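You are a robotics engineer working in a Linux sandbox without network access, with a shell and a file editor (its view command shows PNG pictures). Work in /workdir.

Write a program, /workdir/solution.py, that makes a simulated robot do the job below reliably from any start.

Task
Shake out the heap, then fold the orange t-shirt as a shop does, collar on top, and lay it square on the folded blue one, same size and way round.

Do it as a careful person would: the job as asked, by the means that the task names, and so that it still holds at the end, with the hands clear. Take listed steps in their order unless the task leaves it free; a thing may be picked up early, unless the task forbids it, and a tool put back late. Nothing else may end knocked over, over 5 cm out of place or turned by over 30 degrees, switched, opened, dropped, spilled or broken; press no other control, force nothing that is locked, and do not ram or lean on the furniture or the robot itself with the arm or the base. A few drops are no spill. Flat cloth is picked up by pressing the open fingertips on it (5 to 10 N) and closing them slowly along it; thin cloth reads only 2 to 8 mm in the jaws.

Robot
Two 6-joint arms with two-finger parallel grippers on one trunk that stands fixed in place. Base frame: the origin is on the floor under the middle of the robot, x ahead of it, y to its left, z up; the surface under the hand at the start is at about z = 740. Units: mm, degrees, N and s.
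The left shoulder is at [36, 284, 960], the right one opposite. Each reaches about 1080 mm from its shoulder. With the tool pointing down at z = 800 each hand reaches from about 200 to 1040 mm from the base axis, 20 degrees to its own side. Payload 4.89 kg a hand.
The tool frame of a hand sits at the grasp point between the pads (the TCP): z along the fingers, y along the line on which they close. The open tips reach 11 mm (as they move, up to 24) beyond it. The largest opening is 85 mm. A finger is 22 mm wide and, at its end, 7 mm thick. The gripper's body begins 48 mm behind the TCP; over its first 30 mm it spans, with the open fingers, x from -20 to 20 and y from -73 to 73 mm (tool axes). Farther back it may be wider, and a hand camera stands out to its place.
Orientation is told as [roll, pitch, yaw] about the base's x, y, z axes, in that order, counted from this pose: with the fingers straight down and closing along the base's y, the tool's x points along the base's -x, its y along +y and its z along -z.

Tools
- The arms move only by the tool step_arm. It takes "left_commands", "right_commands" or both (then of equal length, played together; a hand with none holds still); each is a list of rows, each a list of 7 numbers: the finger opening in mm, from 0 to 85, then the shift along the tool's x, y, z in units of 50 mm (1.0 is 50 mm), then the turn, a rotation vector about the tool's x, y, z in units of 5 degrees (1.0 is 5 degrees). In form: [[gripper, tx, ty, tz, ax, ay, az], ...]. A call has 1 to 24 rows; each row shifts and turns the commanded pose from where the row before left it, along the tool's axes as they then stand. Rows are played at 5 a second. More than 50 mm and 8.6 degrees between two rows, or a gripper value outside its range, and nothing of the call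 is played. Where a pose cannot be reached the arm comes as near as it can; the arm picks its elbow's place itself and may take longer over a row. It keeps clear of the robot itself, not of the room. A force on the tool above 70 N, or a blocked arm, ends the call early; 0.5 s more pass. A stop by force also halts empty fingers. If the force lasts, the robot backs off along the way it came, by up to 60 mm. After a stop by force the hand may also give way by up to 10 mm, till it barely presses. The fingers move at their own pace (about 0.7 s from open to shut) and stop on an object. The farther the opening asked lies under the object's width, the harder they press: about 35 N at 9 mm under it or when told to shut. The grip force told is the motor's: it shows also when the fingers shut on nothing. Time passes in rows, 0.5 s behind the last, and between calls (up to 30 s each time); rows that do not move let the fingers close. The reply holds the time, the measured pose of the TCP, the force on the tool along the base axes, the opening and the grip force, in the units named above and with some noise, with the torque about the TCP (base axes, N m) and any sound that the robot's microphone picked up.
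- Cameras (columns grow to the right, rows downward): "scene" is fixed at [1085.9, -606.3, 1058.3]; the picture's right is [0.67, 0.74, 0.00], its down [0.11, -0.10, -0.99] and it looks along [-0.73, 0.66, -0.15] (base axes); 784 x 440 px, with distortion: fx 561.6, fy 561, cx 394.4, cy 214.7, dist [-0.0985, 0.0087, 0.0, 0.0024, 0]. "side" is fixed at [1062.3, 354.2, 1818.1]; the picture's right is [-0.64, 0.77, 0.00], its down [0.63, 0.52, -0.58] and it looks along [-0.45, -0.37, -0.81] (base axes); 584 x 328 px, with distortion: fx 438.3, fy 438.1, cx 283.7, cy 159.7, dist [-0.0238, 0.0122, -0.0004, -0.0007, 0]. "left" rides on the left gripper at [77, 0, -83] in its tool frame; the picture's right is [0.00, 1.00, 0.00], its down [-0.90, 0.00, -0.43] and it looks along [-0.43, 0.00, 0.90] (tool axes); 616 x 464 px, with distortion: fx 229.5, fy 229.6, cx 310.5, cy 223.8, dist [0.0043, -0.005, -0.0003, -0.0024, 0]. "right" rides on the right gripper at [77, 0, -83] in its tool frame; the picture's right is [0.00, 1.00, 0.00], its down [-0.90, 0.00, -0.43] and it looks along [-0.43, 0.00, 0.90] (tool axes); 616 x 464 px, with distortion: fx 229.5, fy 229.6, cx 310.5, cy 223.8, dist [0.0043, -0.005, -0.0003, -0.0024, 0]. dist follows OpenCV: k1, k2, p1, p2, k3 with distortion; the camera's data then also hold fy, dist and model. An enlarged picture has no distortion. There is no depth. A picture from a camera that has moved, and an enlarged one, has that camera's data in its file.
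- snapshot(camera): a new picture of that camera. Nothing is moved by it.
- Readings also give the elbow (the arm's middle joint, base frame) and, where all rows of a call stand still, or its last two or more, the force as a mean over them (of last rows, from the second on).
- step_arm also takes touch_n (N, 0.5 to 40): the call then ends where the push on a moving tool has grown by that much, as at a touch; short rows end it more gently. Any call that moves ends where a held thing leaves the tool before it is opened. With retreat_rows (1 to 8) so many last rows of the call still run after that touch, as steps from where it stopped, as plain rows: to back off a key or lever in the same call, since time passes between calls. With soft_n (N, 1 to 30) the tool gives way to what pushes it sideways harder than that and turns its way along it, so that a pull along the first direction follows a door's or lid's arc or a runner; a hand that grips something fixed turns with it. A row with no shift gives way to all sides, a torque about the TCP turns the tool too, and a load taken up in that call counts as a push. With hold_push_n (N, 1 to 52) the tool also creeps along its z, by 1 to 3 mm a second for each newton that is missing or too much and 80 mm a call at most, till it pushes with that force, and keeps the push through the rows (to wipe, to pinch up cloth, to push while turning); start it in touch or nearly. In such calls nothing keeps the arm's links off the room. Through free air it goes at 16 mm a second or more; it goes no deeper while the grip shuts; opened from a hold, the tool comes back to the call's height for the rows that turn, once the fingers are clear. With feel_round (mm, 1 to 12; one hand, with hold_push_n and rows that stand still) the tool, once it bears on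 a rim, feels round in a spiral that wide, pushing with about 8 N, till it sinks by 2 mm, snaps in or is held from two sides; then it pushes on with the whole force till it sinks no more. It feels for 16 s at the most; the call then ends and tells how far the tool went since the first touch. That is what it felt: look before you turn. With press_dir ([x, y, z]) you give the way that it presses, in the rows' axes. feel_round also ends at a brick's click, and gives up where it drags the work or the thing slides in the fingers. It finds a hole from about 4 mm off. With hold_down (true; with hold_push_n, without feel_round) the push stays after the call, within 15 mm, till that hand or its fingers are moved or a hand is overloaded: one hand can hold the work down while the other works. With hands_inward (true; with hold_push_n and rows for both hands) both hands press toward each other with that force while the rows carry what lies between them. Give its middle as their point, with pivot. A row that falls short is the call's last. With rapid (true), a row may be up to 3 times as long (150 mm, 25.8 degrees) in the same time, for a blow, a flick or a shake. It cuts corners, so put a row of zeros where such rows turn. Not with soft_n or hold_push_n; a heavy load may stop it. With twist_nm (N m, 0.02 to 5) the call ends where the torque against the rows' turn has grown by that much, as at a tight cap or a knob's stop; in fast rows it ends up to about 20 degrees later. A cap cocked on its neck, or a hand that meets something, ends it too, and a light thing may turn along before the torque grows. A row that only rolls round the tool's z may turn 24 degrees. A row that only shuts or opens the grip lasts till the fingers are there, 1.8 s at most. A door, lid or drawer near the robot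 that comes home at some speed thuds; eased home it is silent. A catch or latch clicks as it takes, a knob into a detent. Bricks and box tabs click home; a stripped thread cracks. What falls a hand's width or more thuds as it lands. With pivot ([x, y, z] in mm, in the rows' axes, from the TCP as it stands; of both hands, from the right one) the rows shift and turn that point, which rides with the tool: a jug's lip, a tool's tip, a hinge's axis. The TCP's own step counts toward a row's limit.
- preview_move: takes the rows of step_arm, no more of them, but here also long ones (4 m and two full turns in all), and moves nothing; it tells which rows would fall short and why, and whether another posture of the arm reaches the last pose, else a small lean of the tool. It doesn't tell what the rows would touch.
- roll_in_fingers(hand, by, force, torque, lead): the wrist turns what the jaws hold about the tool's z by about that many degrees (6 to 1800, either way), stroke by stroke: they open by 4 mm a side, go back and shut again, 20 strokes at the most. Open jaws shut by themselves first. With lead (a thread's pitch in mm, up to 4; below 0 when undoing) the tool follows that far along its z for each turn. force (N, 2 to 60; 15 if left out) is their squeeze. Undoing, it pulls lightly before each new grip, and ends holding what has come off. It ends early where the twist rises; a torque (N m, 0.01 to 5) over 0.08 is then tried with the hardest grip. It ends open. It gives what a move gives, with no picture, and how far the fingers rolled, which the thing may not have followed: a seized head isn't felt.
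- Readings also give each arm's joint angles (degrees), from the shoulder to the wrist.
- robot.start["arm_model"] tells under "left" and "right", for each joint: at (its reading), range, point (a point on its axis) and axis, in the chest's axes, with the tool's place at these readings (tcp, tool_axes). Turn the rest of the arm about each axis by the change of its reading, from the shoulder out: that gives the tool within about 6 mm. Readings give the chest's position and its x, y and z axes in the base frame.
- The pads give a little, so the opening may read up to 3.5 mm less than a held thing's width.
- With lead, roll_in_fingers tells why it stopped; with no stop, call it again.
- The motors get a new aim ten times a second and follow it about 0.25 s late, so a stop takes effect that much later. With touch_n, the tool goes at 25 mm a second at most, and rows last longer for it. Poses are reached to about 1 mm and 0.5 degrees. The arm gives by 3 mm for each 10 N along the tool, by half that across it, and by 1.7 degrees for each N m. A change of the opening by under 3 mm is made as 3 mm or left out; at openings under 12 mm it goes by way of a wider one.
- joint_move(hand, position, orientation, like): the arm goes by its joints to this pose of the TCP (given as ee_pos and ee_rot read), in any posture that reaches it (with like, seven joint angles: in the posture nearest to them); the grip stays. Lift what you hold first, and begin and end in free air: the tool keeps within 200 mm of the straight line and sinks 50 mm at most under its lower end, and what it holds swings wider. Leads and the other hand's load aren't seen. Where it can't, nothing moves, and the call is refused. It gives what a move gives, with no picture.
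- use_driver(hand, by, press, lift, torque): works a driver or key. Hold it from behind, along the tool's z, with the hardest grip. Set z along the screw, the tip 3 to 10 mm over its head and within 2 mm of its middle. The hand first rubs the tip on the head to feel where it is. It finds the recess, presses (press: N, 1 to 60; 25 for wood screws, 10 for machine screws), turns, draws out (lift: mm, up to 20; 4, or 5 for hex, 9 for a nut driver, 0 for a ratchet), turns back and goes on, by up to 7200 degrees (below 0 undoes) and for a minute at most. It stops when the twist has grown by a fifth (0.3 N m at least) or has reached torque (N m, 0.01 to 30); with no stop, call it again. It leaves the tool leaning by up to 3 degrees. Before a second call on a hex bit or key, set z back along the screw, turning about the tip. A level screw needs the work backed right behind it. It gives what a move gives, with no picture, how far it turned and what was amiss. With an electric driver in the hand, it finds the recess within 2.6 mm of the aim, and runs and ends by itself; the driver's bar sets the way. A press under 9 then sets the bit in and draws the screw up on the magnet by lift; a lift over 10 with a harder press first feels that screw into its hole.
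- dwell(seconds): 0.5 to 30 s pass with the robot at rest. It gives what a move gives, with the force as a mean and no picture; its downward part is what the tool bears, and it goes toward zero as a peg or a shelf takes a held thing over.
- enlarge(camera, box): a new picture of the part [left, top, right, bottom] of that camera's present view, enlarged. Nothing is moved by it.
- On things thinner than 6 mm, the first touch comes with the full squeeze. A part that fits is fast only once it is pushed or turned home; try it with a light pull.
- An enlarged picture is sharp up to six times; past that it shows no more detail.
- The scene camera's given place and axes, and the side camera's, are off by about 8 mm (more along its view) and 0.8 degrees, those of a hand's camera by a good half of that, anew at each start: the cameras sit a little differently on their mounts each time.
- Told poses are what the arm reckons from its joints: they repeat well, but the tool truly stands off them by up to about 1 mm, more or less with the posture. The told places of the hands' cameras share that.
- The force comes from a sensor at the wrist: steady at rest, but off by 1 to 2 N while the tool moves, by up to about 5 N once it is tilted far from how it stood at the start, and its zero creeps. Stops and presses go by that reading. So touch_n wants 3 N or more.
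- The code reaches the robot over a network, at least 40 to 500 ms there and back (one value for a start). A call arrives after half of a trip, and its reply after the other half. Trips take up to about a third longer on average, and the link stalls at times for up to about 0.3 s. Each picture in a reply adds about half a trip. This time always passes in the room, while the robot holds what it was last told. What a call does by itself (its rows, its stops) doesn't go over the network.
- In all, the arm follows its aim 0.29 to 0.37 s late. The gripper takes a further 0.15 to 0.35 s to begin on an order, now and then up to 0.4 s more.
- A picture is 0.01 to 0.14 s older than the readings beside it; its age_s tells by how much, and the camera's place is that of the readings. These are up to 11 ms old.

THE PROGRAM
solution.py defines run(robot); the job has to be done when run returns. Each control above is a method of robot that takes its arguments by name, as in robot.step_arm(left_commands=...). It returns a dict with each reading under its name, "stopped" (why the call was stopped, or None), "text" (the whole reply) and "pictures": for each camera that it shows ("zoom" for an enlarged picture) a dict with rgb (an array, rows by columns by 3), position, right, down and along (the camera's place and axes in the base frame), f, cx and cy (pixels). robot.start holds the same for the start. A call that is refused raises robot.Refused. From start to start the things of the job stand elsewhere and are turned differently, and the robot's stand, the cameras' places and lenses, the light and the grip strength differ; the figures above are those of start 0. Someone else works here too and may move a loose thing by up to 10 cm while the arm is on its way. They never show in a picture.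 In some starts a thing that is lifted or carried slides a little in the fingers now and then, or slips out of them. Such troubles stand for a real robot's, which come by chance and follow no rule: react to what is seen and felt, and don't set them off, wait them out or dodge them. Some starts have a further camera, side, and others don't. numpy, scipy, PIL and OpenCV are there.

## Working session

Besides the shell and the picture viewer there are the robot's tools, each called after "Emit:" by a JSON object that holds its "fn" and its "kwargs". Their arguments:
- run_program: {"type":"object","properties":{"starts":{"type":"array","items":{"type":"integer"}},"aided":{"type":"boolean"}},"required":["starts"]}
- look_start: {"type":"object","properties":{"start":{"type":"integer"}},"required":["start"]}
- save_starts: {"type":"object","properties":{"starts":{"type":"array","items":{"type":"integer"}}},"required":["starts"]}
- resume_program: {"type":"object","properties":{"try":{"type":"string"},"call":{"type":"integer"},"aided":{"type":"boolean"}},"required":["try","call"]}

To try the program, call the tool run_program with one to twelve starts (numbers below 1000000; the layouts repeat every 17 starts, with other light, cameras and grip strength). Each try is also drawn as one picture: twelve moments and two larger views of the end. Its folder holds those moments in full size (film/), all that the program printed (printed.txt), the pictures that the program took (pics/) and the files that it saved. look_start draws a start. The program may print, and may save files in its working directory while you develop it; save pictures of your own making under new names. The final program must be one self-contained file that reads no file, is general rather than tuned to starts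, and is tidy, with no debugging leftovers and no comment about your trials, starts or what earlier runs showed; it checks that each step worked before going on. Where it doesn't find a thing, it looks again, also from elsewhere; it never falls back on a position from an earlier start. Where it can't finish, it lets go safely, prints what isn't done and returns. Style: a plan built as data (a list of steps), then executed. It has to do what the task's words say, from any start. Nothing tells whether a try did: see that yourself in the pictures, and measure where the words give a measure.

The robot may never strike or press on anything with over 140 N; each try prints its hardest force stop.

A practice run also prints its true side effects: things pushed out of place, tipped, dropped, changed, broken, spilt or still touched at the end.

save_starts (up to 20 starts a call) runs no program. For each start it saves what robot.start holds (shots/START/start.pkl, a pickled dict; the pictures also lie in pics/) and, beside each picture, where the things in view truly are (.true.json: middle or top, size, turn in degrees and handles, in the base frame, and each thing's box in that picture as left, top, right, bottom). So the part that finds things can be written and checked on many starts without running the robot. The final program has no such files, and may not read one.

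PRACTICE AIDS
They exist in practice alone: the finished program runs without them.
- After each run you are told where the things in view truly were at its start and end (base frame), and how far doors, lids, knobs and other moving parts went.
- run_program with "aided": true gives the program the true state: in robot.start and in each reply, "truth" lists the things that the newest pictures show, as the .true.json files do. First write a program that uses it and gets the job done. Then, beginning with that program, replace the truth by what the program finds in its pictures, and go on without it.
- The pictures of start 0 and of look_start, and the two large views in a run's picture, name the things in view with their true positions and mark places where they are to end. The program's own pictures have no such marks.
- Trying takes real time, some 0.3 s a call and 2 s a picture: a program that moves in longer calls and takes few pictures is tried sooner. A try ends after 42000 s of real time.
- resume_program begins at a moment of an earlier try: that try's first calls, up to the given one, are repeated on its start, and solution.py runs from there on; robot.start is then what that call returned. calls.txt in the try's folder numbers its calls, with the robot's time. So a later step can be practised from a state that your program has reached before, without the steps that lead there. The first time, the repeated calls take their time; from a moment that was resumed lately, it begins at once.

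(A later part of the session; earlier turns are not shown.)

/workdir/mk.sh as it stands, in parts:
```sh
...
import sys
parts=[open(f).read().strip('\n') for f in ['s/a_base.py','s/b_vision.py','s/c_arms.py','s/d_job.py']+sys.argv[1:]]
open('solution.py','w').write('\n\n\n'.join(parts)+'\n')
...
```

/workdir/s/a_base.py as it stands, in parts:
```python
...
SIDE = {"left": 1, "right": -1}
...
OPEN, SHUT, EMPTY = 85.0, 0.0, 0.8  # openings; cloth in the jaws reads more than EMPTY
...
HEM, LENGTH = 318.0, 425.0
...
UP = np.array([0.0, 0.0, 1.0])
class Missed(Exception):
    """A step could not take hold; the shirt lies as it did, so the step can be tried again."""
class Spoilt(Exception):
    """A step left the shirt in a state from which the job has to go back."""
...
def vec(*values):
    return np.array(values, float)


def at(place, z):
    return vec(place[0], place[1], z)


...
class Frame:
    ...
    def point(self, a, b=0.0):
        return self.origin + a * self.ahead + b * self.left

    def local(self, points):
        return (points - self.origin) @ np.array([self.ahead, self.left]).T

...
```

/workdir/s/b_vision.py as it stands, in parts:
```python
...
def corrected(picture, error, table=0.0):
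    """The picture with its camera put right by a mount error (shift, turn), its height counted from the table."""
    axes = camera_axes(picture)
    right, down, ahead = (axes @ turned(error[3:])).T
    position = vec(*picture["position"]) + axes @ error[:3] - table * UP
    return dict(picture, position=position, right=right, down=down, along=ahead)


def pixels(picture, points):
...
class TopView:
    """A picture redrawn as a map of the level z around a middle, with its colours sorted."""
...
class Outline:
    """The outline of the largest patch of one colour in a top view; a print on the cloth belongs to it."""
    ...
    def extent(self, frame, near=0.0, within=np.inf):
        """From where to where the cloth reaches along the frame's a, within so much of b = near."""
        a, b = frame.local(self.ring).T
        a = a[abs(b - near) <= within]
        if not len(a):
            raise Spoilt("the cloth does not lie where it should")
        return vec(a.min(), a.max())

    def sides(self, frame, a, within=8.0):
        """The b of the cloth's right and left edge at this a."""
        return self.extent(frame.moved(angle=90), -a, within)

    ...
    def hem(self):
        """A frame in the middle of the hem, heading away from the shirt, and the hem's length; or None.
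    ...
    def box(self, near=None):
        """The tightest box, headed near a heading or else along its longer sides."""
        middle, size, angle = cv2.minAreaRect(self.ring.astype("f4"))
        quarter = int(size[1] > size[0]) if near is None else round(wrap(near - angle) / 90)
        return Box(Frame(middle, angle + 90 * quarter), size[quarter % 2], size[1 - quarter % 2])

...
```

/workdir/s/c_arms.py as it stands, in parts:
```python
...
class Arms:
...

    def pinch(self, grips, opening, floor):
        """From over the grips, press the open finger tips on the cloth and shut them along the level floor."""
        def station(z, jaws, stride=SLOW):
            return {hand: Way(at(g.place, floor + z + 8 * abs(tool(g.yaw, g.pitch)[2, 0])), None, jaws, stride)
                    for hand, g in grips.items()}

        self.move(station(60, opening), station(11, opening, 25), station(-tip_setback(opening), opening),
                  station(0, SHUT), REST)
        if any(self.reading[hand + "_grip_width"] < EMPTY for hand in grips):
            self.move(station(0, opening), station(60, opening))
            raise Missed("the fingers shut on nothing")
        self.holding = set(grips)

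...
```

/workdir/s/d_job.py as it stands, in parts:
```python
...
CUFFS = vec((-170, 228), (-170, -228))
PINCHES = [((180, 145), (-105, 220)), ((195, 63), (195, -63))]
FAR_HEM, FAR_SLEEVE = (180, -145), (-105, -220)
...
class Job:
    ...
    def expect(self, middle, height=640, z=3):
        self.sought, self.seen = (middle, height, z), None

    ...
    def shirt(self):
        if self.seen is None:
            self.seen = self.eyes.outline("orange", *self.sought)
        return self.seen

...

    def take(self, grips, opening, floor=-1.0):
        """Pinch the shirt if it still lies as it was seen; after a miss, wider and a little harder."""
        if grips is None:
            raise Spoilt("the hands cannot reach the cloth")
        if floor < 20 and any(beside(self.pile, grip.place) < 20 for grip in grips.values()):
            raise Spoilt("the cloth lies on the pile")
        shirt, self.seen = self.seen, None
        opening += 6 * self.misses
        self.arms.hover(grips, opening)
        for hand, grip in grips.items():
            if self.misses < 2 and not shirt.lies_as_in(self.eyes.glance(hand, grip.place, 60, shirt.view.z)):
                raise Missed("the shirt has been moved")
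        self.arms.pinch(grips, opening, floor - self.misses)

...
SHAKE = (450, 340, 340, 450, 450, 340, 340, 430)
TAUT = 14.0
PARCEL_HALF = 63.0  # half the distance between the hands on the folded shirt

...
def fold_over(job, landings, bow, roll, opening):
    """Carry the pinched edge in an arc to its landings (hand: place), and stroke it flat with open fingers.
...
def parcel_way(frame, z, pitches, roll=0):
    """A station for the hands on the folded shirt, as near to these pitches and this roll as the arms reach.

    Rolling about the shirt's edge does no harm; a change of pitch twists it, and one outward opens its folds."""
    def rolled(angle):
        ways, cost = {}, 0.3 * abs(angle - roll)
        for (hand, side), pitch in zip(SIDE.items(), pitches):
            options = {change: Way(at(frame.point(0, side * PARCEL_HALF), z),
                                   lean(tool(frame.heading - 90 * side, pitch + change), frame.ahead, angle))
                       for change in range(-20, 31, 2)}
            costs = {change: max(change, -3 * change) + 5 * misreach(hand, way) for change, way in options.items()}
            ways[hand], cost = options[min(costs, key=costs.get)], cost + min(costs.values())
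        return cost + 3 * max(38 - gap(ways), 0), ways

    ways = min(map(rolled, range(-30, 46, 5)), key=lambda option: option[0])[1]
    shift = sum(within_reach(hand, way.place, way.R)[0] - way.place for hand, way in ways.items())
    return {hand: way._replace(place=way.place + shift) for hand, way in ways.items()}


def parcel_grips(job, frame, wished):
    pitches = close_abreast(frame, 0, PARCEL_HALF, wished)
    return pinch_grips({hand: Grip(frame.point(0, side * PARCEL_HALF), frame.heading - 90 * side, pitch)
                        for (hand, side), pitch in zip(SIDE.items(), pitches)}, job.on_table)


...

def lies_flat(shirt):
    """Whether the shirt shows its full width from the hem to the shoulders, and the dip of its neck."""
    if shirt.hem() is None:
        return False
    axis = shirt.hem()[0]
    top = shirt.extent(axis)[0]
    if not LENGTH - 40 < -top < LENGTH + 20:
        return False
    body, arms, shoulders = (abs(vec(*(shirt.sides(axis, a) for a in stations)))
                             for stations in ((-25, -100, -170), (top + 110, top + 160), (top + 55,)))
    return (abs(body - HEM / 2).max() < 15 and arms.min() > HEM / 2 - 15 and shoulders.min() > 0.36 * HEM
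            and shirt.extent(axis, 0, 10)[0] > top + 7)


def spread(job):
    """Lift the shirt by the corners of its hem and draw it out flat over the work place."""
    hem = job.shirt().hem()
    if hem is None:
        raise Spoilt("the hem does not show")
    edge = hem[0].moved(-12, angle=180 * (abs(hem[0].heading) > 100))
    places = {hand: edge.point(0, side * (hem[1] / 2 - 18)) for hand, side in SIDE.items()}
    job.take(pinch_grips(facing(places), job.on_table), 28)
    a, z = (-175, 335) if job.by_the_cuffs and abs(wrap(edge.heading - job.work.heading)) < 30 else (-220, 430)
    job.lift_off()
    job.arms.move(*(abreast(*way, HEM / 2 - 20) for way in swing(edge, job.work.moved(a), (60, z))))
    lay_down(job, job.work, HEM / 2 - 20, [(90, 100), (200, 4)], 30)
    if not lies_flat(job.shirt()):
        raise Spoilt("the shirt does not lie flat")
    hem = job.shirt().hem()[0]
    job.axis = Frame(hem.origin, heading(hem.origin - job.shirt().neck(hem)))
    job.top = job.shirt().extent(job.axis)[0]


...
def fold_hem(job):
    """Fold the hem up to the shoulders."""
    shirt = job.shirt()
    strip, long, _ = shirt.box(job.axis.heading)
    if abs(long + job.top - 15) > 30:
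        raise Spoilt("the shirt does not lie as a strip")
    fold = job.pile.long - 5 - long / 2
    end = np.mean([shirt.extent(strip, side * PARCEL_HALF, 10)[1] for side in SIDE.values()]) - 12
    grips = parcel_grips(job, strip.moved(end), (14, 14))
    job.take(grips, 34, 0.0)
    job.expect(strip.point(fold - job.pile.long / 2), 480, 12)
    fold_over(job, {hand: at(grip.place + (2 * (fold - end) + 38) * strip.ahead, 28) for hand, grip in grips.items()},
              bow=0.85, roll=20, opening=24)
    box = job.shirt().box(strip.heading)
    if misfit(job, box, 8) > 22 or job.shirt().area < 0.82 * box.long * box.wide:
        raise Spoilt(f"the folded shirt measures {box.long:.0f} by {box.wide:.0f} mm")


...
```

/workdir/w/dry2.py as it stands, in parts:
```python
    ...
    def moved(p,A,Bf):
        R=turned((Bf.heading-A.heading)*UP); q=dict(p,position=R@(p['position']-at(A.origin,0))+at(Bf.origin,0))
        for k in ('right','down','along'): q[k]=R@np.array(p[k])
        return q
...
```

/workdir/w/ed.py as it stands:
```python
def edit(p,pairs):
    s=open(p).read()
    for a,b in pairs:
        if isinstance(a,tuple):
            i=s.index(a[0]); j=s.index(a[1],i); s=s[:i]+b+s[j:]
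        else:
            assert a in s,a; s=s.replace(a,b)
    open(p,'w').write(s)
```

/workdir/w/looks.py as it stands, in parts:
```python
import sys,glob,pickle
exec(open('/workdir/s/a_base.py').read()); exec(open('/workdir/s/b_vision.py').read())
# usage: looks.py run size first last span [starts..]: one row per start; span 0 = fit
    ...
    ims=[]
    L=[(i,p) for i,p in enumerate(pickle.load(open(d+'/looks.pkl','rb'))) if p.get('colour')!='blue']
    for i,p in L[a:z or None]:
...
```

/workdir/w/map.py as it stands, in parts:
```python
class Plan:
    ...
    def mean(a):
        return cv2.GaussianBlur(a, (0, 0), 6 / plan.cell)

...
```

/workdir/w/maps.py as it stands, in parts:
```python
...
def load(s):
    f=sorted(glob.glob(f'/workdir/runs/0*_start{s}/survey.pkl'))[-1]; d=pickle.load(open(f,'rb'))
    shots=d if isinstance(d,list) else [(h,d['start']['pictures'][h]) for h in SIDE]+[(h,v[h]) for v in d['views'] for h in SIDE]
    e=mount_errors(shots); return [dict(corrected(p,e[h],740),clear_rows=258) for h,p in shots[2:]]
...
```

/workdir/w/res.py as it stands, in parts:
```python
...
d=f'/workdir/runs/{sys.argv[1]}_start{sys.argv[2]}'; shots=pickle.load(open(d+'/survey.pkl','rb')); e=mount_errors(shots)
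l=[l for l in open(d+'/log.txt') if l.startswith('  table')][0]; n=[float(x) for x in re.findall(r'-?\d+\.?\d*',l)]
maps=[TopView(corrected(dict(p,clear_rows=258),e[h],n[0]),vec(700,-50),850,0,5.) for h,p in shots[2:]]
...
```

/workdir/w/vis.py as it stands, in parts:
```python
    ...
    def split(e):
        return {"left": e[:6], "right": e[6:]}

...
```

View /workdir/w/o1.jpg

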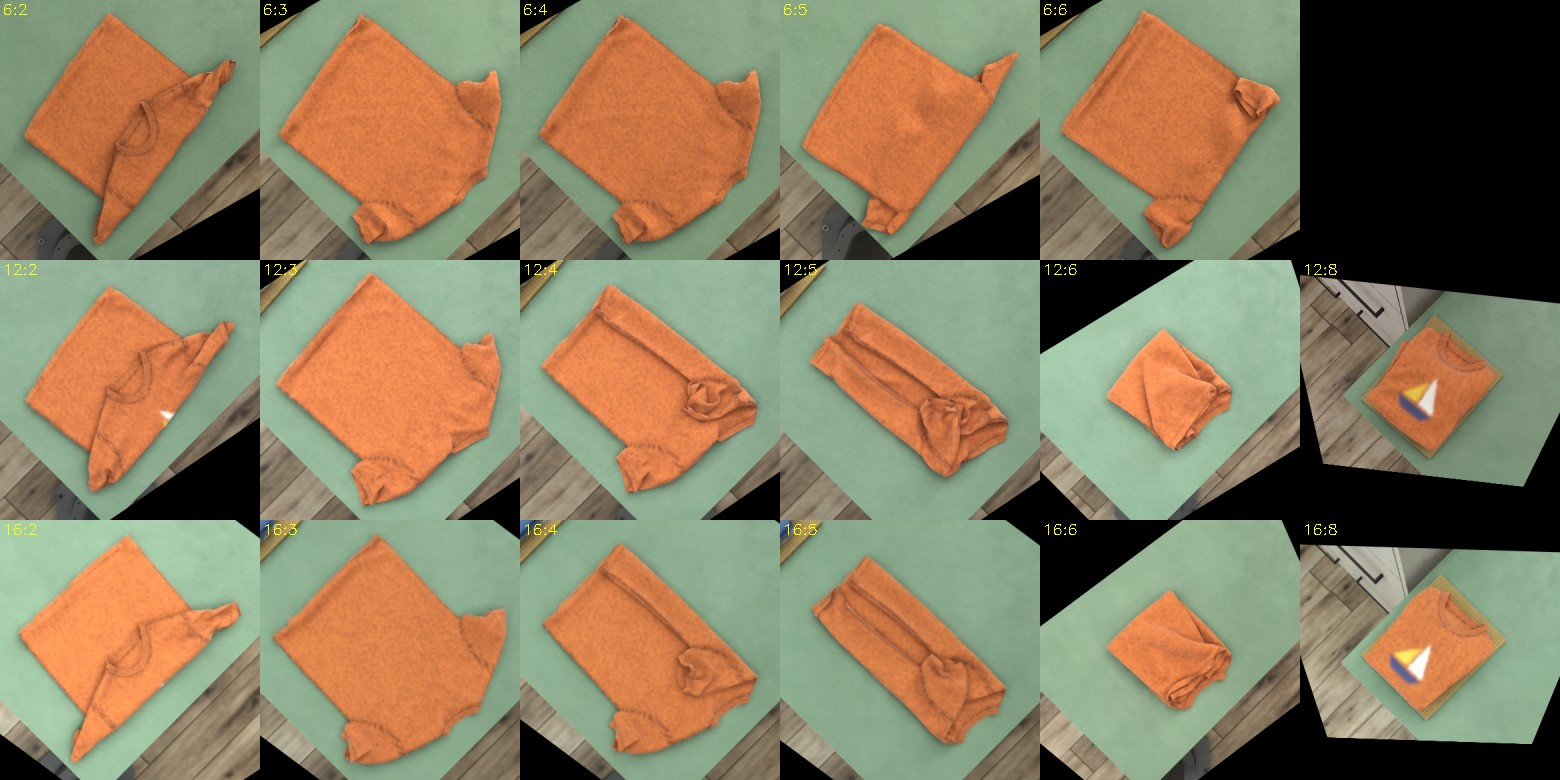

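View /workdir/runs/016_start12/film.png

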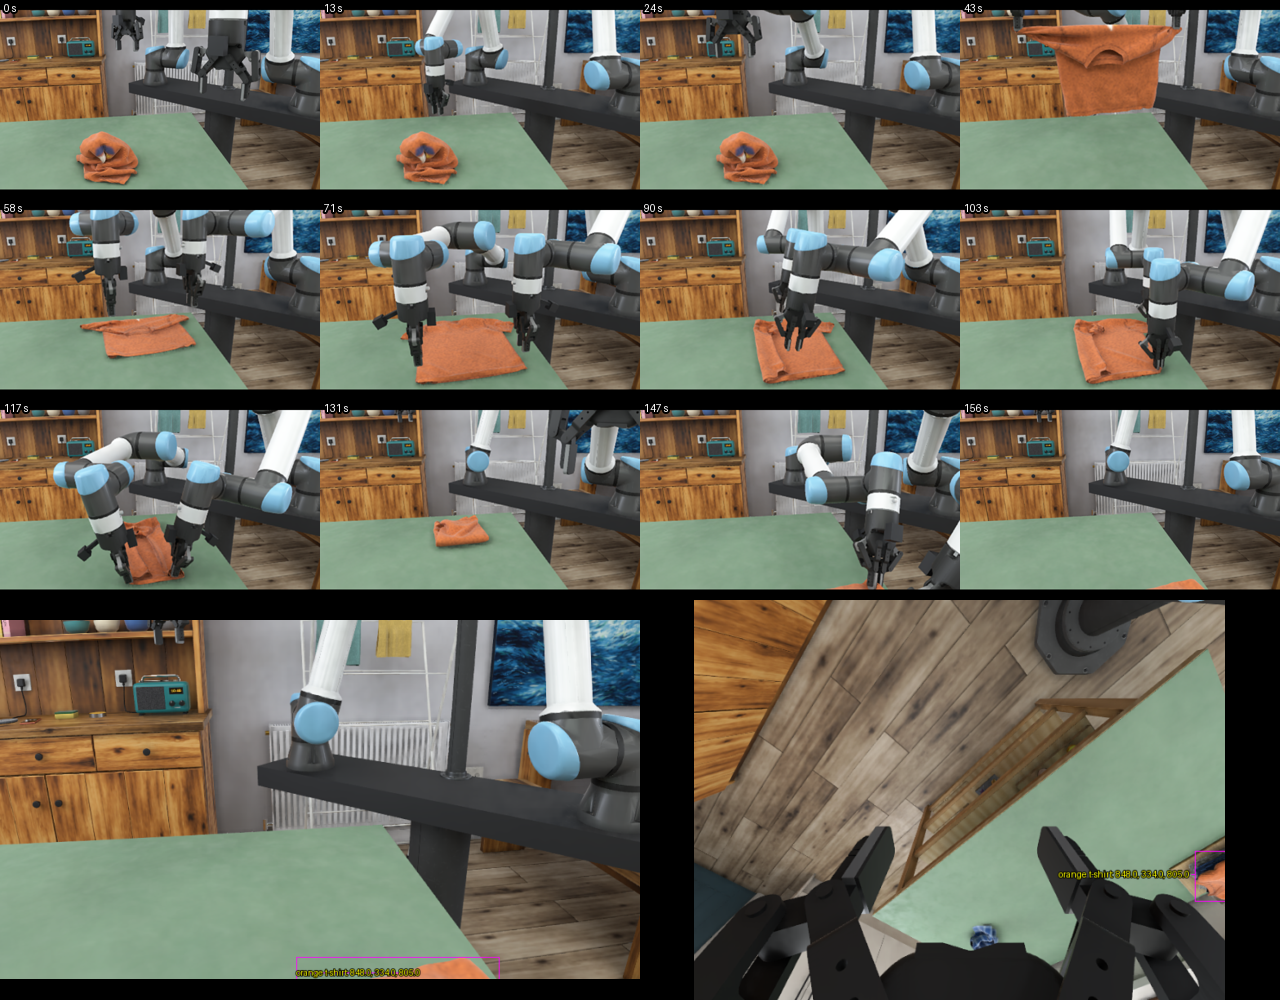

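```bash
cd /workdir && cat > w/flat.py <<'E'
import sys,glob,pickle,re
exec(open('/workdir/s/a_base.py').read()); exec(open('/workdir/s/b_vision.py').read())
src=open('/workdir/s/d_job.py').read(); i=src.index('def lies_flat'); exec(src[i:src.index('\ndef ',i+5)])
for d in sorted(glob.glob('/workdir/runs/01[1-9]_*')+glob.glob('/workdir/runs/02*_*')):
    try: L=pickle.load(open(d+'/looks.pkl','rb'))
    except Exception: continue
    step=None
    for l in open(d+'/log.txt'):
        if l.startswith('STEP'): step=l[5:].strip()
        m=re.match(r'LOOK (\d+) orange z (\S+).*box \[\s*(\S+)\s+(\S+)\s*\]',l)
        if m and step and step.startswith('spread'):
            p=L[int(m[1])]; p=dict(p,position=p['position']-740*UP); v=TopView(p,vec(float(m[3]),float(m[4])),380,3); o=Outline(v,v.orange); h=o.hem()
            lo=re.search(r"'lies_open': ([\d.]+)",l)
            if not h: print(d[-14:],m[1],'no hem'); continue
            ax=h[0]; top=o.extent(ax)[0]
            try:
                b,a,s=(abs(vec(*(o.sides(ax,a) for a in st))) for st in ((-25,-100,-170),(top+110,top+160),(top+55,)))
                print(d[-14:],m[1],lies_flat(o),'area',int(o.area),'top',round(top),'body',round(abs(b-HEM/2).max()),'arms',round(a.min()),'sh',s.round()[0],'dip',round(o.extent(ax,0,10)[0]-top),lo and lo[1])
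            except Exception as e: print(d[-14:],m[1],e)
E
python w/flat.py; python w/looks.py 016 400 4 6 450 12 16 10
```

```text
ns/011_start21 3 True area 142307 top -427 body 4 arms 186 sh [174. 172.] dip 15 0.95
ns/011_start21 5 no hem
ns/011_start22 3 True area 144278 top -428 body 8 arms 204 sh [178. 172.] dip 12 0.96
ns/011_start22 15 False area 78249 top -289 body 93 arms 53 sh [ 27. 166.] dip 74 0.53
ns/011_start25 3 True area 141305 top -425 body 5 arms 179 sh [170. 175.] dip 16 0.93
ns/011_start25 15 False area 121888 top -422 body 17 arms 162 sh [119. 114.] dip 15 0.81
ns/011_start25 16 False area 121941 top -422 body 17 arms 161 sh [118. 114.] dip 15 0.81
ns/011_start25 17 True area 124207 top -427 body 7 arms 147 sh [139. 160.] dip 22 0.82
ns/011_start28 3 False area 137336 top -419 body 4 arms 198 sh [164. 180.] dip 6 0.93
ns/011_start30 3 True area 133945 top -419 body 10 arms 159 sh [167. 155.] dip 10 0.9
ns/011_start30 6 no hem
ns/011_start30 9 True area 131610 top -403 body 10 arms 203 sh [154. 204.] dip 13 0.89
ns/011_start30 10 True area 131608 top -403 body 10 arms 203 sh [153. 204.] dip 13 0.89
ns/011_start30 11 True area 134883 top -425 body 10 arms 172 sh [141. 196.] dip 16 0.9
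ns/011_start32 3 True area 136595 top -426 body 8 arms 197 sh [174. 167.] dip 11 0.91
uns/012_start1 3 True area 143167 top -428 body 5 arms 187 sh [170. 170.] dip 16 0.94
uns/012_start4 3 True area 139594 top -409 body 5 arms 212 sh [169. 177.] dip 10 0.92
uns/012_start5 3 True area 146881 top -436 body 8 arms 192 sh [171. 182.] dip 14 0.96
uns/012_start8 3 True area 136974 top -424 body 4 arms 186 sh [172. 169.] dip 16 0.92
uns/012_start8 12 False area 117661 top -385 body 102 arms 64 sh [ 24. 111.] dip 17 0.79
ns/015_start13 3 True area 136707 top -421 body 5 arms 179 sh [162. 176.] dip 13 0.93
ns/015_start15 3 True area 140038 top -425 body 3 arms 189 sh [168. 174.] dip 15 0.95
ns/015_start21 3 False area 132313 top -415 body 20 arms 149 sh [155. 150.] dip 0 0.88
ns/015_start30 3 True area 137501 top -418 body 8 arms 193 sh [178. 160.] dip 11 0.92
ns/015_start32 3 True area 137546 top -425 body 7 arms 180 sh [163. 179.] dip 12 0.93
uns/015_start4 3 True area 142446 top -432 body 10 arms 196 sh [172. 175.] dip 13 0.95
ns/016_start10 3 True area 139410 top -425 body 5 arms 180 sh [170. 167.] dip 13 0.93
ns/016_start12 3 True area 133482 top -419 body 3 arms 179 sh [166. 171.] dip 18 0.9
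ns/016_start15 3 True area 139179 top -425 body 2 arms 195 sh [179. 175.] dip 12 0.93
ns/016_start16 3 True area 137845 top -424 body 5 arms 182 sh [179. 172.] dip 15 0.92
uns/016_start4 3 True area 139891 top -428 body 9 arms 186 sh [169. 166.] dip 12 0.93
uns/016_start6 3 False area 135870 top -418 body 12 arms 164 sh [167. 168.] dip 7 0.9
uns/016_start6 6 False area 117300 top -350 body 3 arms 157 sh [170. 229.] dip 8 0.79
```

View /workdir/w/o.jpg

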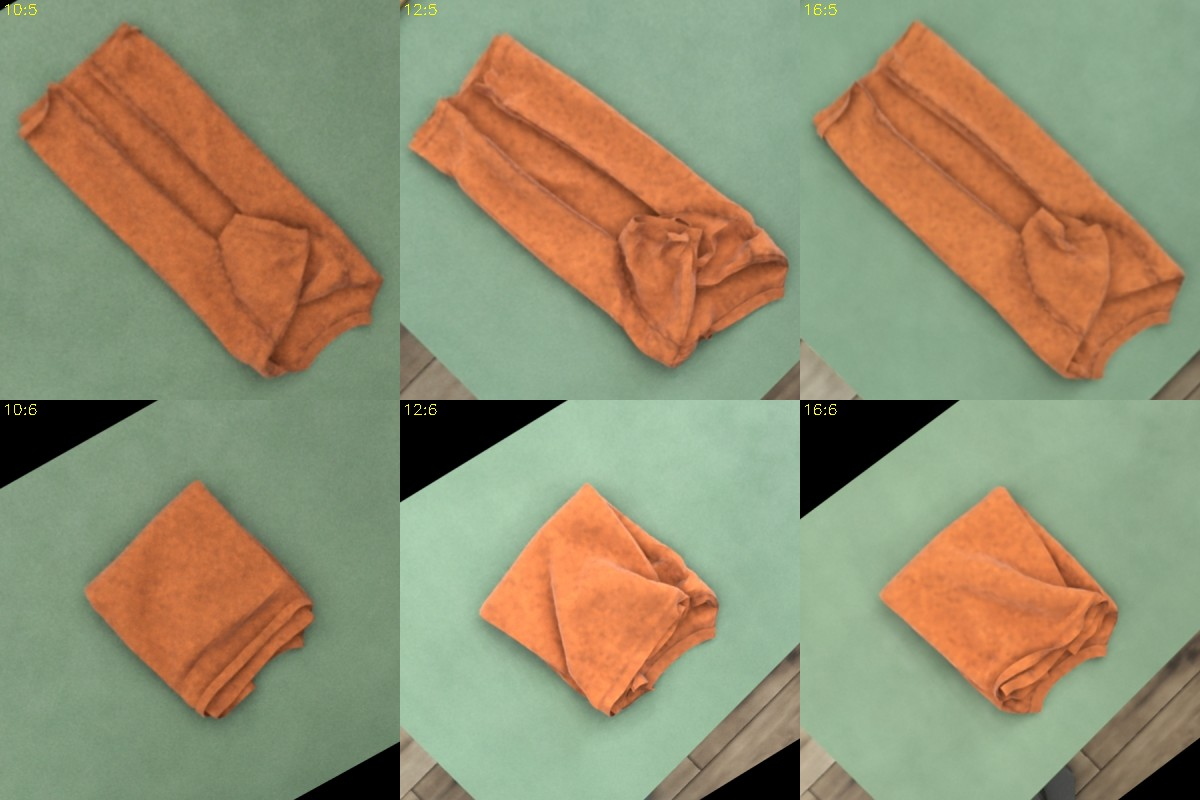

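```bash
cd /workdir && for s in 10 12 16 4; do echo == $s; grep "^  table" runs/016_start$s/log.txt | cut -c1-80; sed -n '/STEP fold up the hem/,/STEP square/p' runs/016_start$s/log.txt | grep -v glance | cut -c1-170; done
```

```text
== 10
  table 740.2153398681805 work [ 530. -140.] 45 pile [391.82540894 245.34844971]
STEP fold up the hem
  125s w2041 n7  |l [637, 62, 150] [0, -14, -46] F[0, 0, -1] w34.3 |r [724, -28, 150] [0, -14, 134] F[1, 0, 1] w34.3
  129s w2083 n7  |l [637, 60, 6] [0, -14, -46] F[-1, -2, 7] w4.1 |r [726, -29, 6] [0, -14, 134] F[0, -1, 9] w3.5
  132s w2161 n10  |l [456, -116, 162] [9, -14, -48] F[1, 0, -1] w4.1 |r [545, -206, 161] [-10, -14, 136] F[1, 1, -1] w3.5
  134s w2211 n6  |l [376, -195, 28] [21, -13, -51] F[0, 0, -1] w4.1 |r [465, -284, 27] [-20, -13, 139] F[-1, 1, 0] w3.5
  137s w2276 n6  |l [346, -224, 89] [7, -14, -47] F[0, -1, -1] w24.0 |r [435, -314, 88] [-7, -14, 136] F[0, 1, 0] w23.5
  140s w2284 n9  |l [420, 599, 419] [0, 0, 0] F[-1, 0, -1] w85.3 |r [511, -174, 363] [0, 7, 29] F[0, 0, 0] w84.8
LOOK 6 orange z 12.0 area 38041 print 0 whole True box [ 466.  -196.2] -135.0 218x187 {'centre': [476.0, -192.0, 754.0], 'corners': [[343.0, -202.0, 759.0], [452.0, -319.
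STEP lay it on the pile
  142s w2292 n6  |l [488, 293, 324] [0, 8, -28] F[-1, 0, -1] w85.3 |r [422, -601, 419] [0, 0, 0] F[0, 0, -1] w84.8
  144s w2298 n3  |l [447, 216, 324] [0, 8, -28] F[-1, 0, -2] w85.3 |r [422, -601, 419] [0, 0, 0] F[0, 0, 0] w84.8
LOOK 7 blue z 44.0 area 35796 print 0 whole True box [392.  245.6] 1.7 217x179 {'centre': [395.0, 245.0, 779.0], 'yaw': -89.0}
  148s w2308 n11  |l [490, -84, 151] [0, 4, -45] F[0, 0, -1] w50.5 |r [580, -173, 150] [0, -16, 135] F[1, 0, 0] w50.0
  151s w2366 n7  |l [490, -87, 8] [0, 3, -45] F[0, 0, 9] w7.3 |r [579, -174, 10] [0, -16, 135] F[-1, -1, 12] w7.3
  157s w2527 n19  |l [518, 312, 256] [0, 4, -88] F[-1, -1, -1] w6.8 |r [522, 186, 260] [0, -16, 92] F[0, 1, 0] w6.8
  161s w2629 n10  |l [304, 304, 63] [0, 3, -88] F[2, -1, 5] w6.8 |r [307, 179, 66] [0, -16, 92] F[2, 0, 3] w6.8
  165s w2698 n5  |l [258, 303, 147] [10, 3, -88] F[-1, -1, 0] w35.6 |r [262, 178, 150] [-10, -16, 94] F[-1, 0, 0] w35.6
STEP square it up
== 12
  table 740.1150474361999 work [610. -50.] 50 pile [856.97235107 326.28677368] -
STEP fold up the hem
  114s w1914 n7  |l [710, 154, 150] [0, -14, -41] F[0, 0, 0] w34.6 |r [805, 71, 149] [-4, -13, 140] F[0, 0, 0] w33.8
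  117s w1951 n7  |l [710, 153, 6] [0, -14, -41] F[-1, -1, 7] w4.0 |r [805, 71, 4] [0, -14, 138] F[0, -1, 5] w2.2
  121s w2022 n10  |l [546, -30, 157] [10, -14, -44] F[1, -1, -1] w4.0 |r [642, -112, 157] [-10, -14, 141] F[0, 0, 0] w2.2
  124s w2085 n6  |l [474, -113, 28] [20, -14, -46] F[1, -1, -1] w3.6 |r [568, -195, 27] [-21, -13, 144] F[0, 1, -1] w2.2
  126s w2129 n6  |l [446, -144, 88] [7, -14, -43] F[0, 0, -1] w23.8 |r [540, -226, 87] [-7, -14, 140] F[0, -1, 0] w24.1
  128s w2137 n8  |l [420, 602, 418] [0, 0, 0] F[0, 0, 0] w85.0 |r [603, -88, 363] [0, 7, 31] F[-1, -1, 0] w85.3
LOOK 6 orange z 12.0 area 38369 print 0 whole True box [ 560.8 -111.1] -128.8 226x191 {'centre': [570.0, -102.0, 755.0], 'corners': [[557.0, 30.0, 753.0], [442.0, -119.0,
STEP lay it on the pile
  131s w2147 n6  |l [873, 413, 336] [0, -2, -6] F[0, 0, 0] w85.0 |r [417, -598, 418] [0, 0, 0] F[0, 0, -1] w85.3
  132s w2152 n3  |l [863, 325, 336] [0, -2, -7] F[-1, 0, 0] w85.0 |r [417, -598, 418] [0, 0, 0] F[0, -1, 0] w85.3
LOOK 7 blue z 44.0 area 35405 print 0 whole True box [856.1 325.9] -39.6 216x178 {'centre': [860.0, 323.0, 779.0], 'yaw': -130.0}
  135s w2165 n8  |l [574, 7, 150] [0, -6, -39] F[0, 0, -1] w50.0 |r [672, -71, 149] [0, -28, 141] F[0, 1, -1] w50.4
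  138s w2228 n7  |l [575, 5, 7] [0, -6, -39] F[-2, -2, 9] w7.9 |r [674, -73, 12] [0, -28, 141] F[-1, 0, 11] w6.8
  144s w2396 n22  |l [996, 291, 261] [25, -5, -132] F[-1, -1, -1] w7.2 |r [916, 195, 260] [-31, -36, 70] F[0, 0, -2] w6.1
  147s w2487 n9  |l [828, 432, 66] [20, -6, -132] F[0, -1, 1] w7.2 |r [747, 335, 67] [-23, -26, 61] F[2, -2, 3] w6.5
  151s w2573 n5  |l [793, 460, 150] [20, -6, -132] F[0, 0, -1] w36.0 |r [713, 364, 149] [-23, -28, 61] F[0, 0, -2] w36.0
STEP square it up
== 16
  table 740.2150474361999 work [610.  10.] 45 pile [874.49053955 393.2649231 ] -
STEP fold up the hem
  118s w1828 n9  |l [722, 210, 149] [0, -24, -75] F[0, 0, 0] w33.9 |r [813, 121, 150] [-2, 13, 150] F[0, -1, 0] w34.4
  121s w1874 n7  |l [722, 210, 7] [0, -24, -74] F[-2, -1, 9] w2.0 |r [812, 122, 6] [0, 12, 150] F[-1, -1, 6] w2.8
  124s w1972 n10  |l [542, 26, 164] [13, -16, -79] F[0, 0, 0] w1.7 |r [631, -62, 164] [-8, 14, 149] F[0, 0, 0] w2.8
  126s w2026 n6  |l [462, -56, 28] [23, -10, -81] F[0, 0, -1] w1.7 |r [550, -144, 28] [-17, 16, 146] F[0, 0, 0] w2.8
  129s w2075 n6  |l [432, -86, 88] [16, -14, -80] F[-1, -1, -1] w24.4 |r [521, -174, 88] [-4, 13, 150] F[0, -1, 0] w24.1
  131s w2083 n8  |l [420, 599, 422] [0, 0, 0] F[-1, 0, 0] w84.8 |r [592, -25, 364] [0, 8, 36] F[1, 0, 0] w85.1
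LOOK 6 orange z 12.0 area 37984 print 0 whole True box [552.3 -48.6] -135.1 227x185 {'centre': [562.0, -41.0, 754.0], 'corners': [[568.0, 93.0, 756.0], [433.0, -87.0, 742
STEP lay it on the pile
  134s w2095 n7  |l [871, 481, 340] [0, -4, -2] F[0, -1, 0] w84.8 |r [419, -599, 418] [0, 0, 0] F[0, 0, 0] w85.1
  136s w2102 n3  |l [869, 394, 339] [0, -4, -2] F[0, 0, -1] w84.8 |r [419, -600, 419] [0, 0, 0] F[1, 1, 0] w85.1
LOOK 7 blue z 40.0 area 36466 print 0 whole True box [875.3 392.8] -43.3 219x182 {'centre': [877.0, 389.0, 779.0], 'yaw': -134.0}
  139s w2114 n8  |l [579, 67, 150] [0, -6, -45] F[-1, -1, 0] w50.1 |r [667, -22, 150] [0, -36, 135] F[2, 0, -1] w50.4
  142s w2167 n7  |l [579, 65, 8] [0, -6, -45] F[-1, -1, 7] w6.7 |r [670, -23, 13] [0, -36, 135] F[0, -2, 13] w7.3
  149s w2342 n24  |l [1013, 351, 253] [35, -5, -137] F[0, -2, 0] w6.4 |r [927, 257, 255] [-61, -49, 100] F[0, -1, -3] w5.9
  152s w2460 n10  |l [852, 501, 60] [-5, -6, -133] F[1, -1, 4] w6.4 |r [768, 408, 66] [10, -60, 38] F[3, -2, 5] w5.6
  157s w2565 n5  |l [820, 533, 143] [-10, -6, -133] F[0, 1, -1] w36.4 |r [734, 440, 145] [18, -57, 31] F[0, 0, -3] w36.4
STEP square it up
== 4
  table 740.4151570983319 work [ 690. -190.] 45 pile [579.25561523 249.02474976]
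STEP fold up the hem
  128s w2014 n8  |l [807, 9, 149] [0, -14, -45] F[1, 0, 0] w34.3 |r [896, -80, 148] [-4, -3, 135] F[0, 0, 0] w34.0
  132s w2058 n7  |l [807, 8, 6] [0, -14, -45] F[-1, -1, 7] w3.1 |r [896, -80, 4] [0, -4, 135] F[-1, -1, 6] w4.1
  134s w2120 n10  |l [625, -175, 164] [9, -14, -47] F[0, 0, 0] w3.1 |r [715, -263, 164] [-9, -4, 136] F[0, 0, 0] w3.7
  136s w2162 n6  |l [545, -257, 29] [21, -13, -49] F[1, 0, 1] w3.1 |r [634, -345, 29] [-20, -3, 137] F[0, 1, 0] w3.7
  139s w2211 n6  |l [515, -286, 89] [7, -14, -46] F[0, 0, 0] w24.5 |r [605, -375, 88] [-7, -4, 136] F[0, 0, 0] w23.5
  142s w2220 n9  |l [418, 600, 419] [0, 0, 0] F[0, 0, 0] w85.3 |r [686, -245, 364] [0, 7, 16] F[1, 0, 0] w85.3
LOOK 7 orange z 12.0 area 37171 print 0 whole True box [ 635.1 -249.2] -136.7 219x182 {'centre': [643.0, -241.0, 755.0], 'corners': [[507.0, -254.0, 747.0], [635.0, -372.
STEP lay it on the pile
  144s w2232 n6  |l [665, 313, 323] [0, 7, -18] F[0, 0, 0] w85.3 |r [420, -600, 420] [0, 0, 0] F[0, -1, -1] w85.3
  146s w2236 n3  |l [638, 229, 324] [0, 7, -18] F[0, 0, 0] w85.3 |r [420, -600, 420] [0, 0, 0] F[0, 0, 0] w85.3
LOOK 8 blue z 46.0 area 35795 print 0 whole True box [579.8 249. ] 0.0 217x178 {'centre': [581.0, 248.0, 779.0], 'yaw': -91.0}
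  149s w2246 n8  |l [662, -137, 150] [0, -6, -47] F[0, 0, 0] w50.3 |r [748, -228, 150] [0, -16, 133] F[0, -2, 0] w50.3
  153s w2333 n7  |l [663, -139, 8] [0, -6, -47] F[1, 1, 7] w7.1 |r [751, -229, 8] [0, -16, 133] F[0, -2, 5] w7.5
  158s w2467 n20  |l [709, 313, 260] [0, -6, -90] F[0, 0, -1] w6.5 |r [709, 186, 262] [-1, -16, 90] F[0, 0, 0] w6.8
  161s w2558 n10  |l [493, 312, 66] [20, -6, -92] F[2, 0, 1] w6.5 |r [495, 187, 66] [-21, -15, 96] F[1, 1, 0] w6.8
  164s w2601 n5  |l [448, 312, 151] [20, -6, -92] F[0, 1, 0] w36.4 |r [449, 186, 150] [-21, -15, 96] F[0, 1, -1] w36.0
STEP square it up
```

```bash
cd /workdir && cat > w/hemend.py <<'E'
import sys,glob,pickle,re
exec(open('/workdir/s/a_base.py').read()); exec(open('/workdir/s/b_vision.py').read())
ims=[]
for d in sorted(sum((glob.glob(f'/workdir/runs/{r}_*') for r in sys.argv[1:]),[])):
    L=pickle.load(open(d+'/looks.pkl','rb')); step=None; last=None; lines=list(open(d+'/log.txt'))
    for n,l in enumerate(lines):
        m=re.match(r'LOOK (\d+) orange z (\S+).*box \[\s*(\S+)\s+(\S+)\s*\]',l)
        if m: last=m
        if l.startswith('STEP fold up'):
            p=L[int(last[1])]; p=dict(p,position=p['position']-740*UP); v=TopView(p,vec(float(last[3]),float(last[4])),380,3); o=Outline(v,v.orange); F,lg,w=o.box(45)
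            pin=[x for x in lines[n:n+8] if '|l' in x][1]; ws=re.findall(r' w([\d.]+)',pin)[1:]; ps=[vec(*eval(x)[:2]) for x in re.findall(r'\|. (\[.*?\])',pin)]
            e=[round(o.extent(F,b,8)[1]-lg/2) for b in (80,63,40,20,0,-20,-40,-63,-80) if abs(b)<w/2]
            print(d[-14:],round(lg),round(w),e,ws,[round(F.local(q)[0]-lg/2) for q in ps])
            g=np.linspace(110,-110,260); A,B=np.meshgrid(np.linspace(20,-100,142),g,indexing='ij'); xy=F.point(lg/2)+A[...,None]*F.ahead+B[...,None]*F.left
            u,vv=pixels(p,np.dstack([xy,np.full(A.shape,5.)])); im=cv2.remap(p['rgb'],u,vv,cv2.INTER_CUBIC)
            for q in ps: a,b=F.local(q); cv2.circle(im,(int((110-b)*260/220),int((20-a+lg/2)*142/120)),3,(0,0,255),-1)
            cv2.putText(im,d.split('/')[-1]+' '+' '.join(ws),(2,12),0,.45,(0,0,0),1); ims.append(im)
ims+=[ims[0]*0]*(-len(ims)%4); cv2.imwrite('/workdir/w/o.jpg',np.vstack([np.hstack(ims[i:i+4]) for i in range(0,len(ims),4)])[:,:,::-1])
E
python w/hemend.py 012 016
```

```text
uns/012_start1 444 180 [-1, 0, 0, 0, 0, -1, -1, -1, 0] ['3.5', '2.7'] [-13, -13]
uns/012_start4 440 181 [0, -3, -7, -6, -5, -4, -3, -3, -23] ['30.3', '33.7'] [-15, -14]
uns/012_start5 441 180 [0, -1, -2, 0, 0, -1, -1, -1, 0] ['3.2', '2.8'] [-13, -14]
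uns/012_start8 438 179 [-3, -5, -5, -4, -4, -4, -4, 0, 0] ['2.8', '3.2'] [-15, -14]
ns/016_start10 441 185 [-2, -1, -2, 0, -7, -7, -8, -8, -8] ['4.1', '3.5'] [-18, -16]
ns/016_start12 434 195 [-4, -4, 0, -6, -6, -3, -2, 0, -51] ['4.0', '2.2'] [-14, -13]
ns/016_start15 438 183 [-2, -1, -2, -2, -2, 0, -2, 0, -6] ['3.6', '4.0'] [-13, -13]
ns/016_start16 442 184 [0, 0, -5, -5, -8, -6, -7, -6, -5] ['2.0', '2.8'] [-14, -14]
uns/016_start4 443 184 [-5, -6, -7, -7, -7, -3, -3, 0, -2] ['3.1', '4.1'] [-15, -15]
```

View /workdir/w/o.jpg

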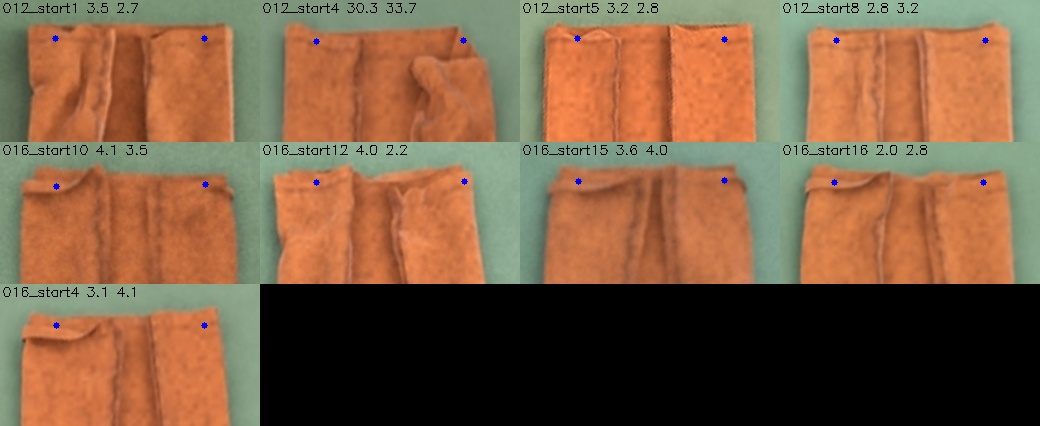

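```bash
cd /workdir && python w/fin.py 012 | cut -c1-200; python - <<'E'
import cv2; im=cv2.imread('/workdir/w/o.jpg'); cv2.imwrite('/workdir/w/o.jpg',im[:264])
E
```

```text
1 ear side seen 444x180 true 414x165 top 35
1  the hem seen 222x187 true 200x166 top 39
1 re it up seen 233x207 true 212x169 top 85 corners [[-116, 87], [-114, -82], [98, -93], [88, 96]] own [[67, 102], [69, -36], [23, 45], [36, -7]] neck [101.  -2.]
5 ear side seen 441x180 true 417x161 top 32
5  the hem seen 220x182 true 212x175 top 37
5 re it up seen 236x218 true 209x170 top 84 corners [[-107, 84], [-102, -86], [107, -90], [75, 110]] own [[70, 102], [94, -63], [32, 26], [65, 16]] neck [104.  -4.]
8 ear side seen 438x179 true 415x169 top 42
8  the hem seen 221x180 true 205x171 top 50
8 re it up seen 237x200 true 214x178 top 87 corners [[-105, 91], [-107, -87], [107, -77], [78, 112]] own [[42, 118], [41, -17], [4, 52], [37, 14]] neck [106.  -2.]
```

View /workdir/w/o.jpg

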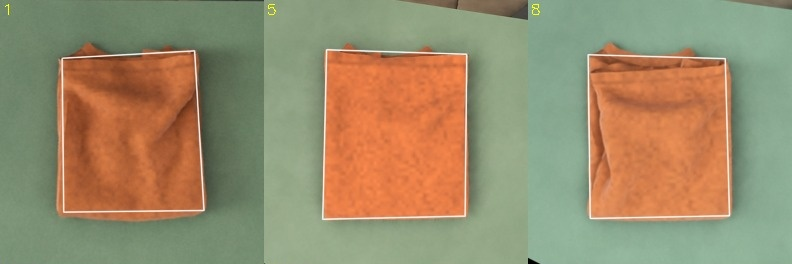

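```bash
cd /workdir && cp -r s s_016 && python - <<'E'
exec(open('w/ed.py').read())
edit('s/c_arms.py',[
('def pinch(self, grips, opening, floor):','def pinch(self, grips, opening, floor, least=EMPTY):'),
('''["%s"]''' if 0 else '''self.reading[hand + "_grip_width"] < EMPTY for hand in grips''','''self.reading[hand + "_grip_width"] < least for hand in grips'''),
('raise Missed("the fingers shut on nothing")','raise Missed("the fingers shut on too little cloth")'),
])
edit('s/d_job.py',[
('((195, 63), (195, -63))','((215, 63), (215, -63))'),
('def take(self, grips, opening, floor=-1.0):','def take(self, grips, opening, floor=-1.0, least=EMPTY):'),
('self.arms.pinch(grips, opening, floor - self.misses)','self.arms.pinch(grips, opening, floor - self.misses, least if self.misses < 2 else EMPTY)'),
('> top + 7)','> top + 3)'),
('''        raise Spoilt("the shirt does not lie flat")''','''        raise (Spoilt if job.misses else Missed)("the shirt does not lie flat")'''),
(('    fold = job.pile.long - 5 - long / 2','    box = job.shirt().box(strip.heading)'),'''    fold = job.pile.long - 3 - long / 2
    end = np.mean([shirt.extent(strip, side * PARCEL_HALF, 10)[1] for side in SIDE.values()]) - 15
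    job.take(parcel_grips(job, strip.moved(end, shirt.sides(strip, end - 10).mean()), (14, 14)), 40, -0.5, ALL_LAYERS)
    job.expect(strip.point(fold - job.pile.long / 2), 480, 12)
    fold_over(job, {hand: at(strip.point(2 * fold - end + 38, side * PARCEL_HALF), 28) for hand, side in SIDE.items()},
              bow=0.85, roll=20, opening=26)
'''),
('TAUT = 14.0\n','''TAUT = 14.0  # a side that one hand folds is drawn so far toward the hem, to straighten it
ALL_LAYERS = 2.5  # the least that the jaws read on all the layers of the folded hem
'''),
('''    Rolling about the shirt's edge does no harm; a change of pitch twists it, and one outward opens its folds."""
    def rolled(angle):
        ways, cost = {}, 0.3 * abs(angle - roll)
''','''    Rolling about the shirt's edge only shifts it a little; a change of pitch twists it and may open its folds."""
    def rolled(angle):
        ways, cost, ahead = {}, 0.3 * abs(angle - roll), 0.5 * np.clip(roll - angle, 0, roll)
'''),
('frame.point(0, side * PARCEL_HALF), z),\n','frame.point(ahead, side * PARCEL_HALF), z),\n'),
])
E
./mk.sh && python w/dry2.py 0 1 5 8 16 12 6 10 4 2>&1 | cut -c1-330
```

```text
0
  heap [746. -13.] [742.0, -9.0, 772.0] work [ 540. -130.] 45 awk 0
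    2 {'left': (883, -179, 0), 'right': (569, 1, 0)}    4 {'left': (681, -91, 14), 'right': (781, 89, 14)}    5 {'left': (660, -92, 6), 'right': (590, 88, 16)}The shirt lies on the pile: 245 by 201 mm, its edges within 15 mm.
  done 117 51 cpu 11 {}
1
  heap [794.   1.] [781.0, 4.0, 772.0] work [590. -40.] 45 awk 0
    2 {'left': (876, -179, 0), 'right': (634, 1, 0)}    4 {'left': (686, -91, 14), 'right': (872, 89, 14)}    5 {'left': (634, -92, 6), 'right': (677, 88, 32)}The shirt lies on the pile: 245 by 201 mm, its edges within 15 mm.
  done 116 51 cpu 12 {}
5
  heap [830. -91.] [826.0, -89.0, 772.0] work [630. -80.] 55 awk 18
    2 {'left': (904, -179, 0), 'right': (705, 1, 0)}    4 {'left': (699, -91, 14), 'right': (882, 89, 14)}    5 {'left': (688, -92, 6), 'right': (701, 88, 32)}The shirt lies on the pile: 245 by 201 mm, its edges within 15 mm.
  done 117 51 cpu 9 {}
8
  heap [ 770. -102.] [767.0, -97.0, 772.0] work [ 600. -110.] 55 awk 12
    2 {'left': (893, -179, 0), 'right': (671, 1, 0)}    4 {'left': (685, -91, 14), 'right': (841, 89, 14)}    5 {'left': (686, -92, 6), 'right': (661, 88, 16)}The shirt lies on the pile: 245 by 201 mm, its edges within 15 mm.
  done 117 51 cpu 9 {}
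16
  heap [801.  16.] [790.0, 21.0, 772.0] work [610.   0.] 45 awk 13
    2 {'left': (875, -179, 0), 'right': (664, 1, 0)}    4 {'left': (690, -91, 14), 'right': (911, 89, 0)}    5 {'left': (626, -92, 6), 'right': (716, 88, 36)}The shirt lies on the pile: 245 by 201 mm, its edges within 15 mm.
  done 117 51 cpu 10 {}
12
  heap [784. -52.] [784.0, -49.0, 772.0] work [600. -50.] 50 awk 3
    2 {'left': (877, -179, 0), 'right': (662, 1, 0)}    4 {'left': (679, -91, 14), 'right': (875, 89, 14)}    5 {'left': (646, -92, 6), 'right': (685, 88, 28)}The shirt lies on the pile: 245 by 201 mm, its edges within 15 mm.
  done 117 51 cpu 9 {}
6
  heap [ 824. -112.] [820.0, -109.0, 772.0] work [ 600. -110.] 55 awk 12
    2 {'left': (893, -179, 0), 'right': (671, 1, 0)}    4 {'left': (685, -91, 14), 'right': (841, 89, 14)}    5 {'left': (686, -92, 6), 'right': (661, 88, 20)}The shirt lies on the pile: 246 by 200 mm, its edges within 13 mm.
  done 117 51 cpu 11 {}
10
  heap [556. -81.] [556.0, -78.0, 772.0] work [ 520. -160.] 45 awk 1
    2 {'left': (885, -179, 0), 'right': (546, 1, 0)}    4 {'left': (681, -91, 14), 'right': (749, 89, 14)}    5 {'left': (669, -92, -4), 'right': (559, 88, 16)}The shirt lies on the pile: 245 by 202 mm, its edges within 15 mm.
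  done 117 51 cpu 10 {}
4
  heap [784. -70.] [776.0, -64.0, 772.0] work [ 690. -190.] 45 awk 76
    2 {'right': (715, 1, 0)}    4 {'left': (841, -91, 14), 'right': (889, 89, 10)}    5 {'left': (808, -92, 6), 'right': (709, 88, 16)}The shirt lies on the pile: 245 by 201 mm, its edges within 15 mm.
  done 116 51 cpu 9 {}
```

```bash
cd /workdir && python w/dry2.py 16 1 12 5 >/dev/null 2>&1; python - <<'E'
import cv2; im=cv2.imread('/workdir/w/o.jpg'); cv2.imwrite('/workdir/w/o.jpg',cv2.resize(im,None,fx=1.3,fy=1.3))
E
```

```text
(no output)
```

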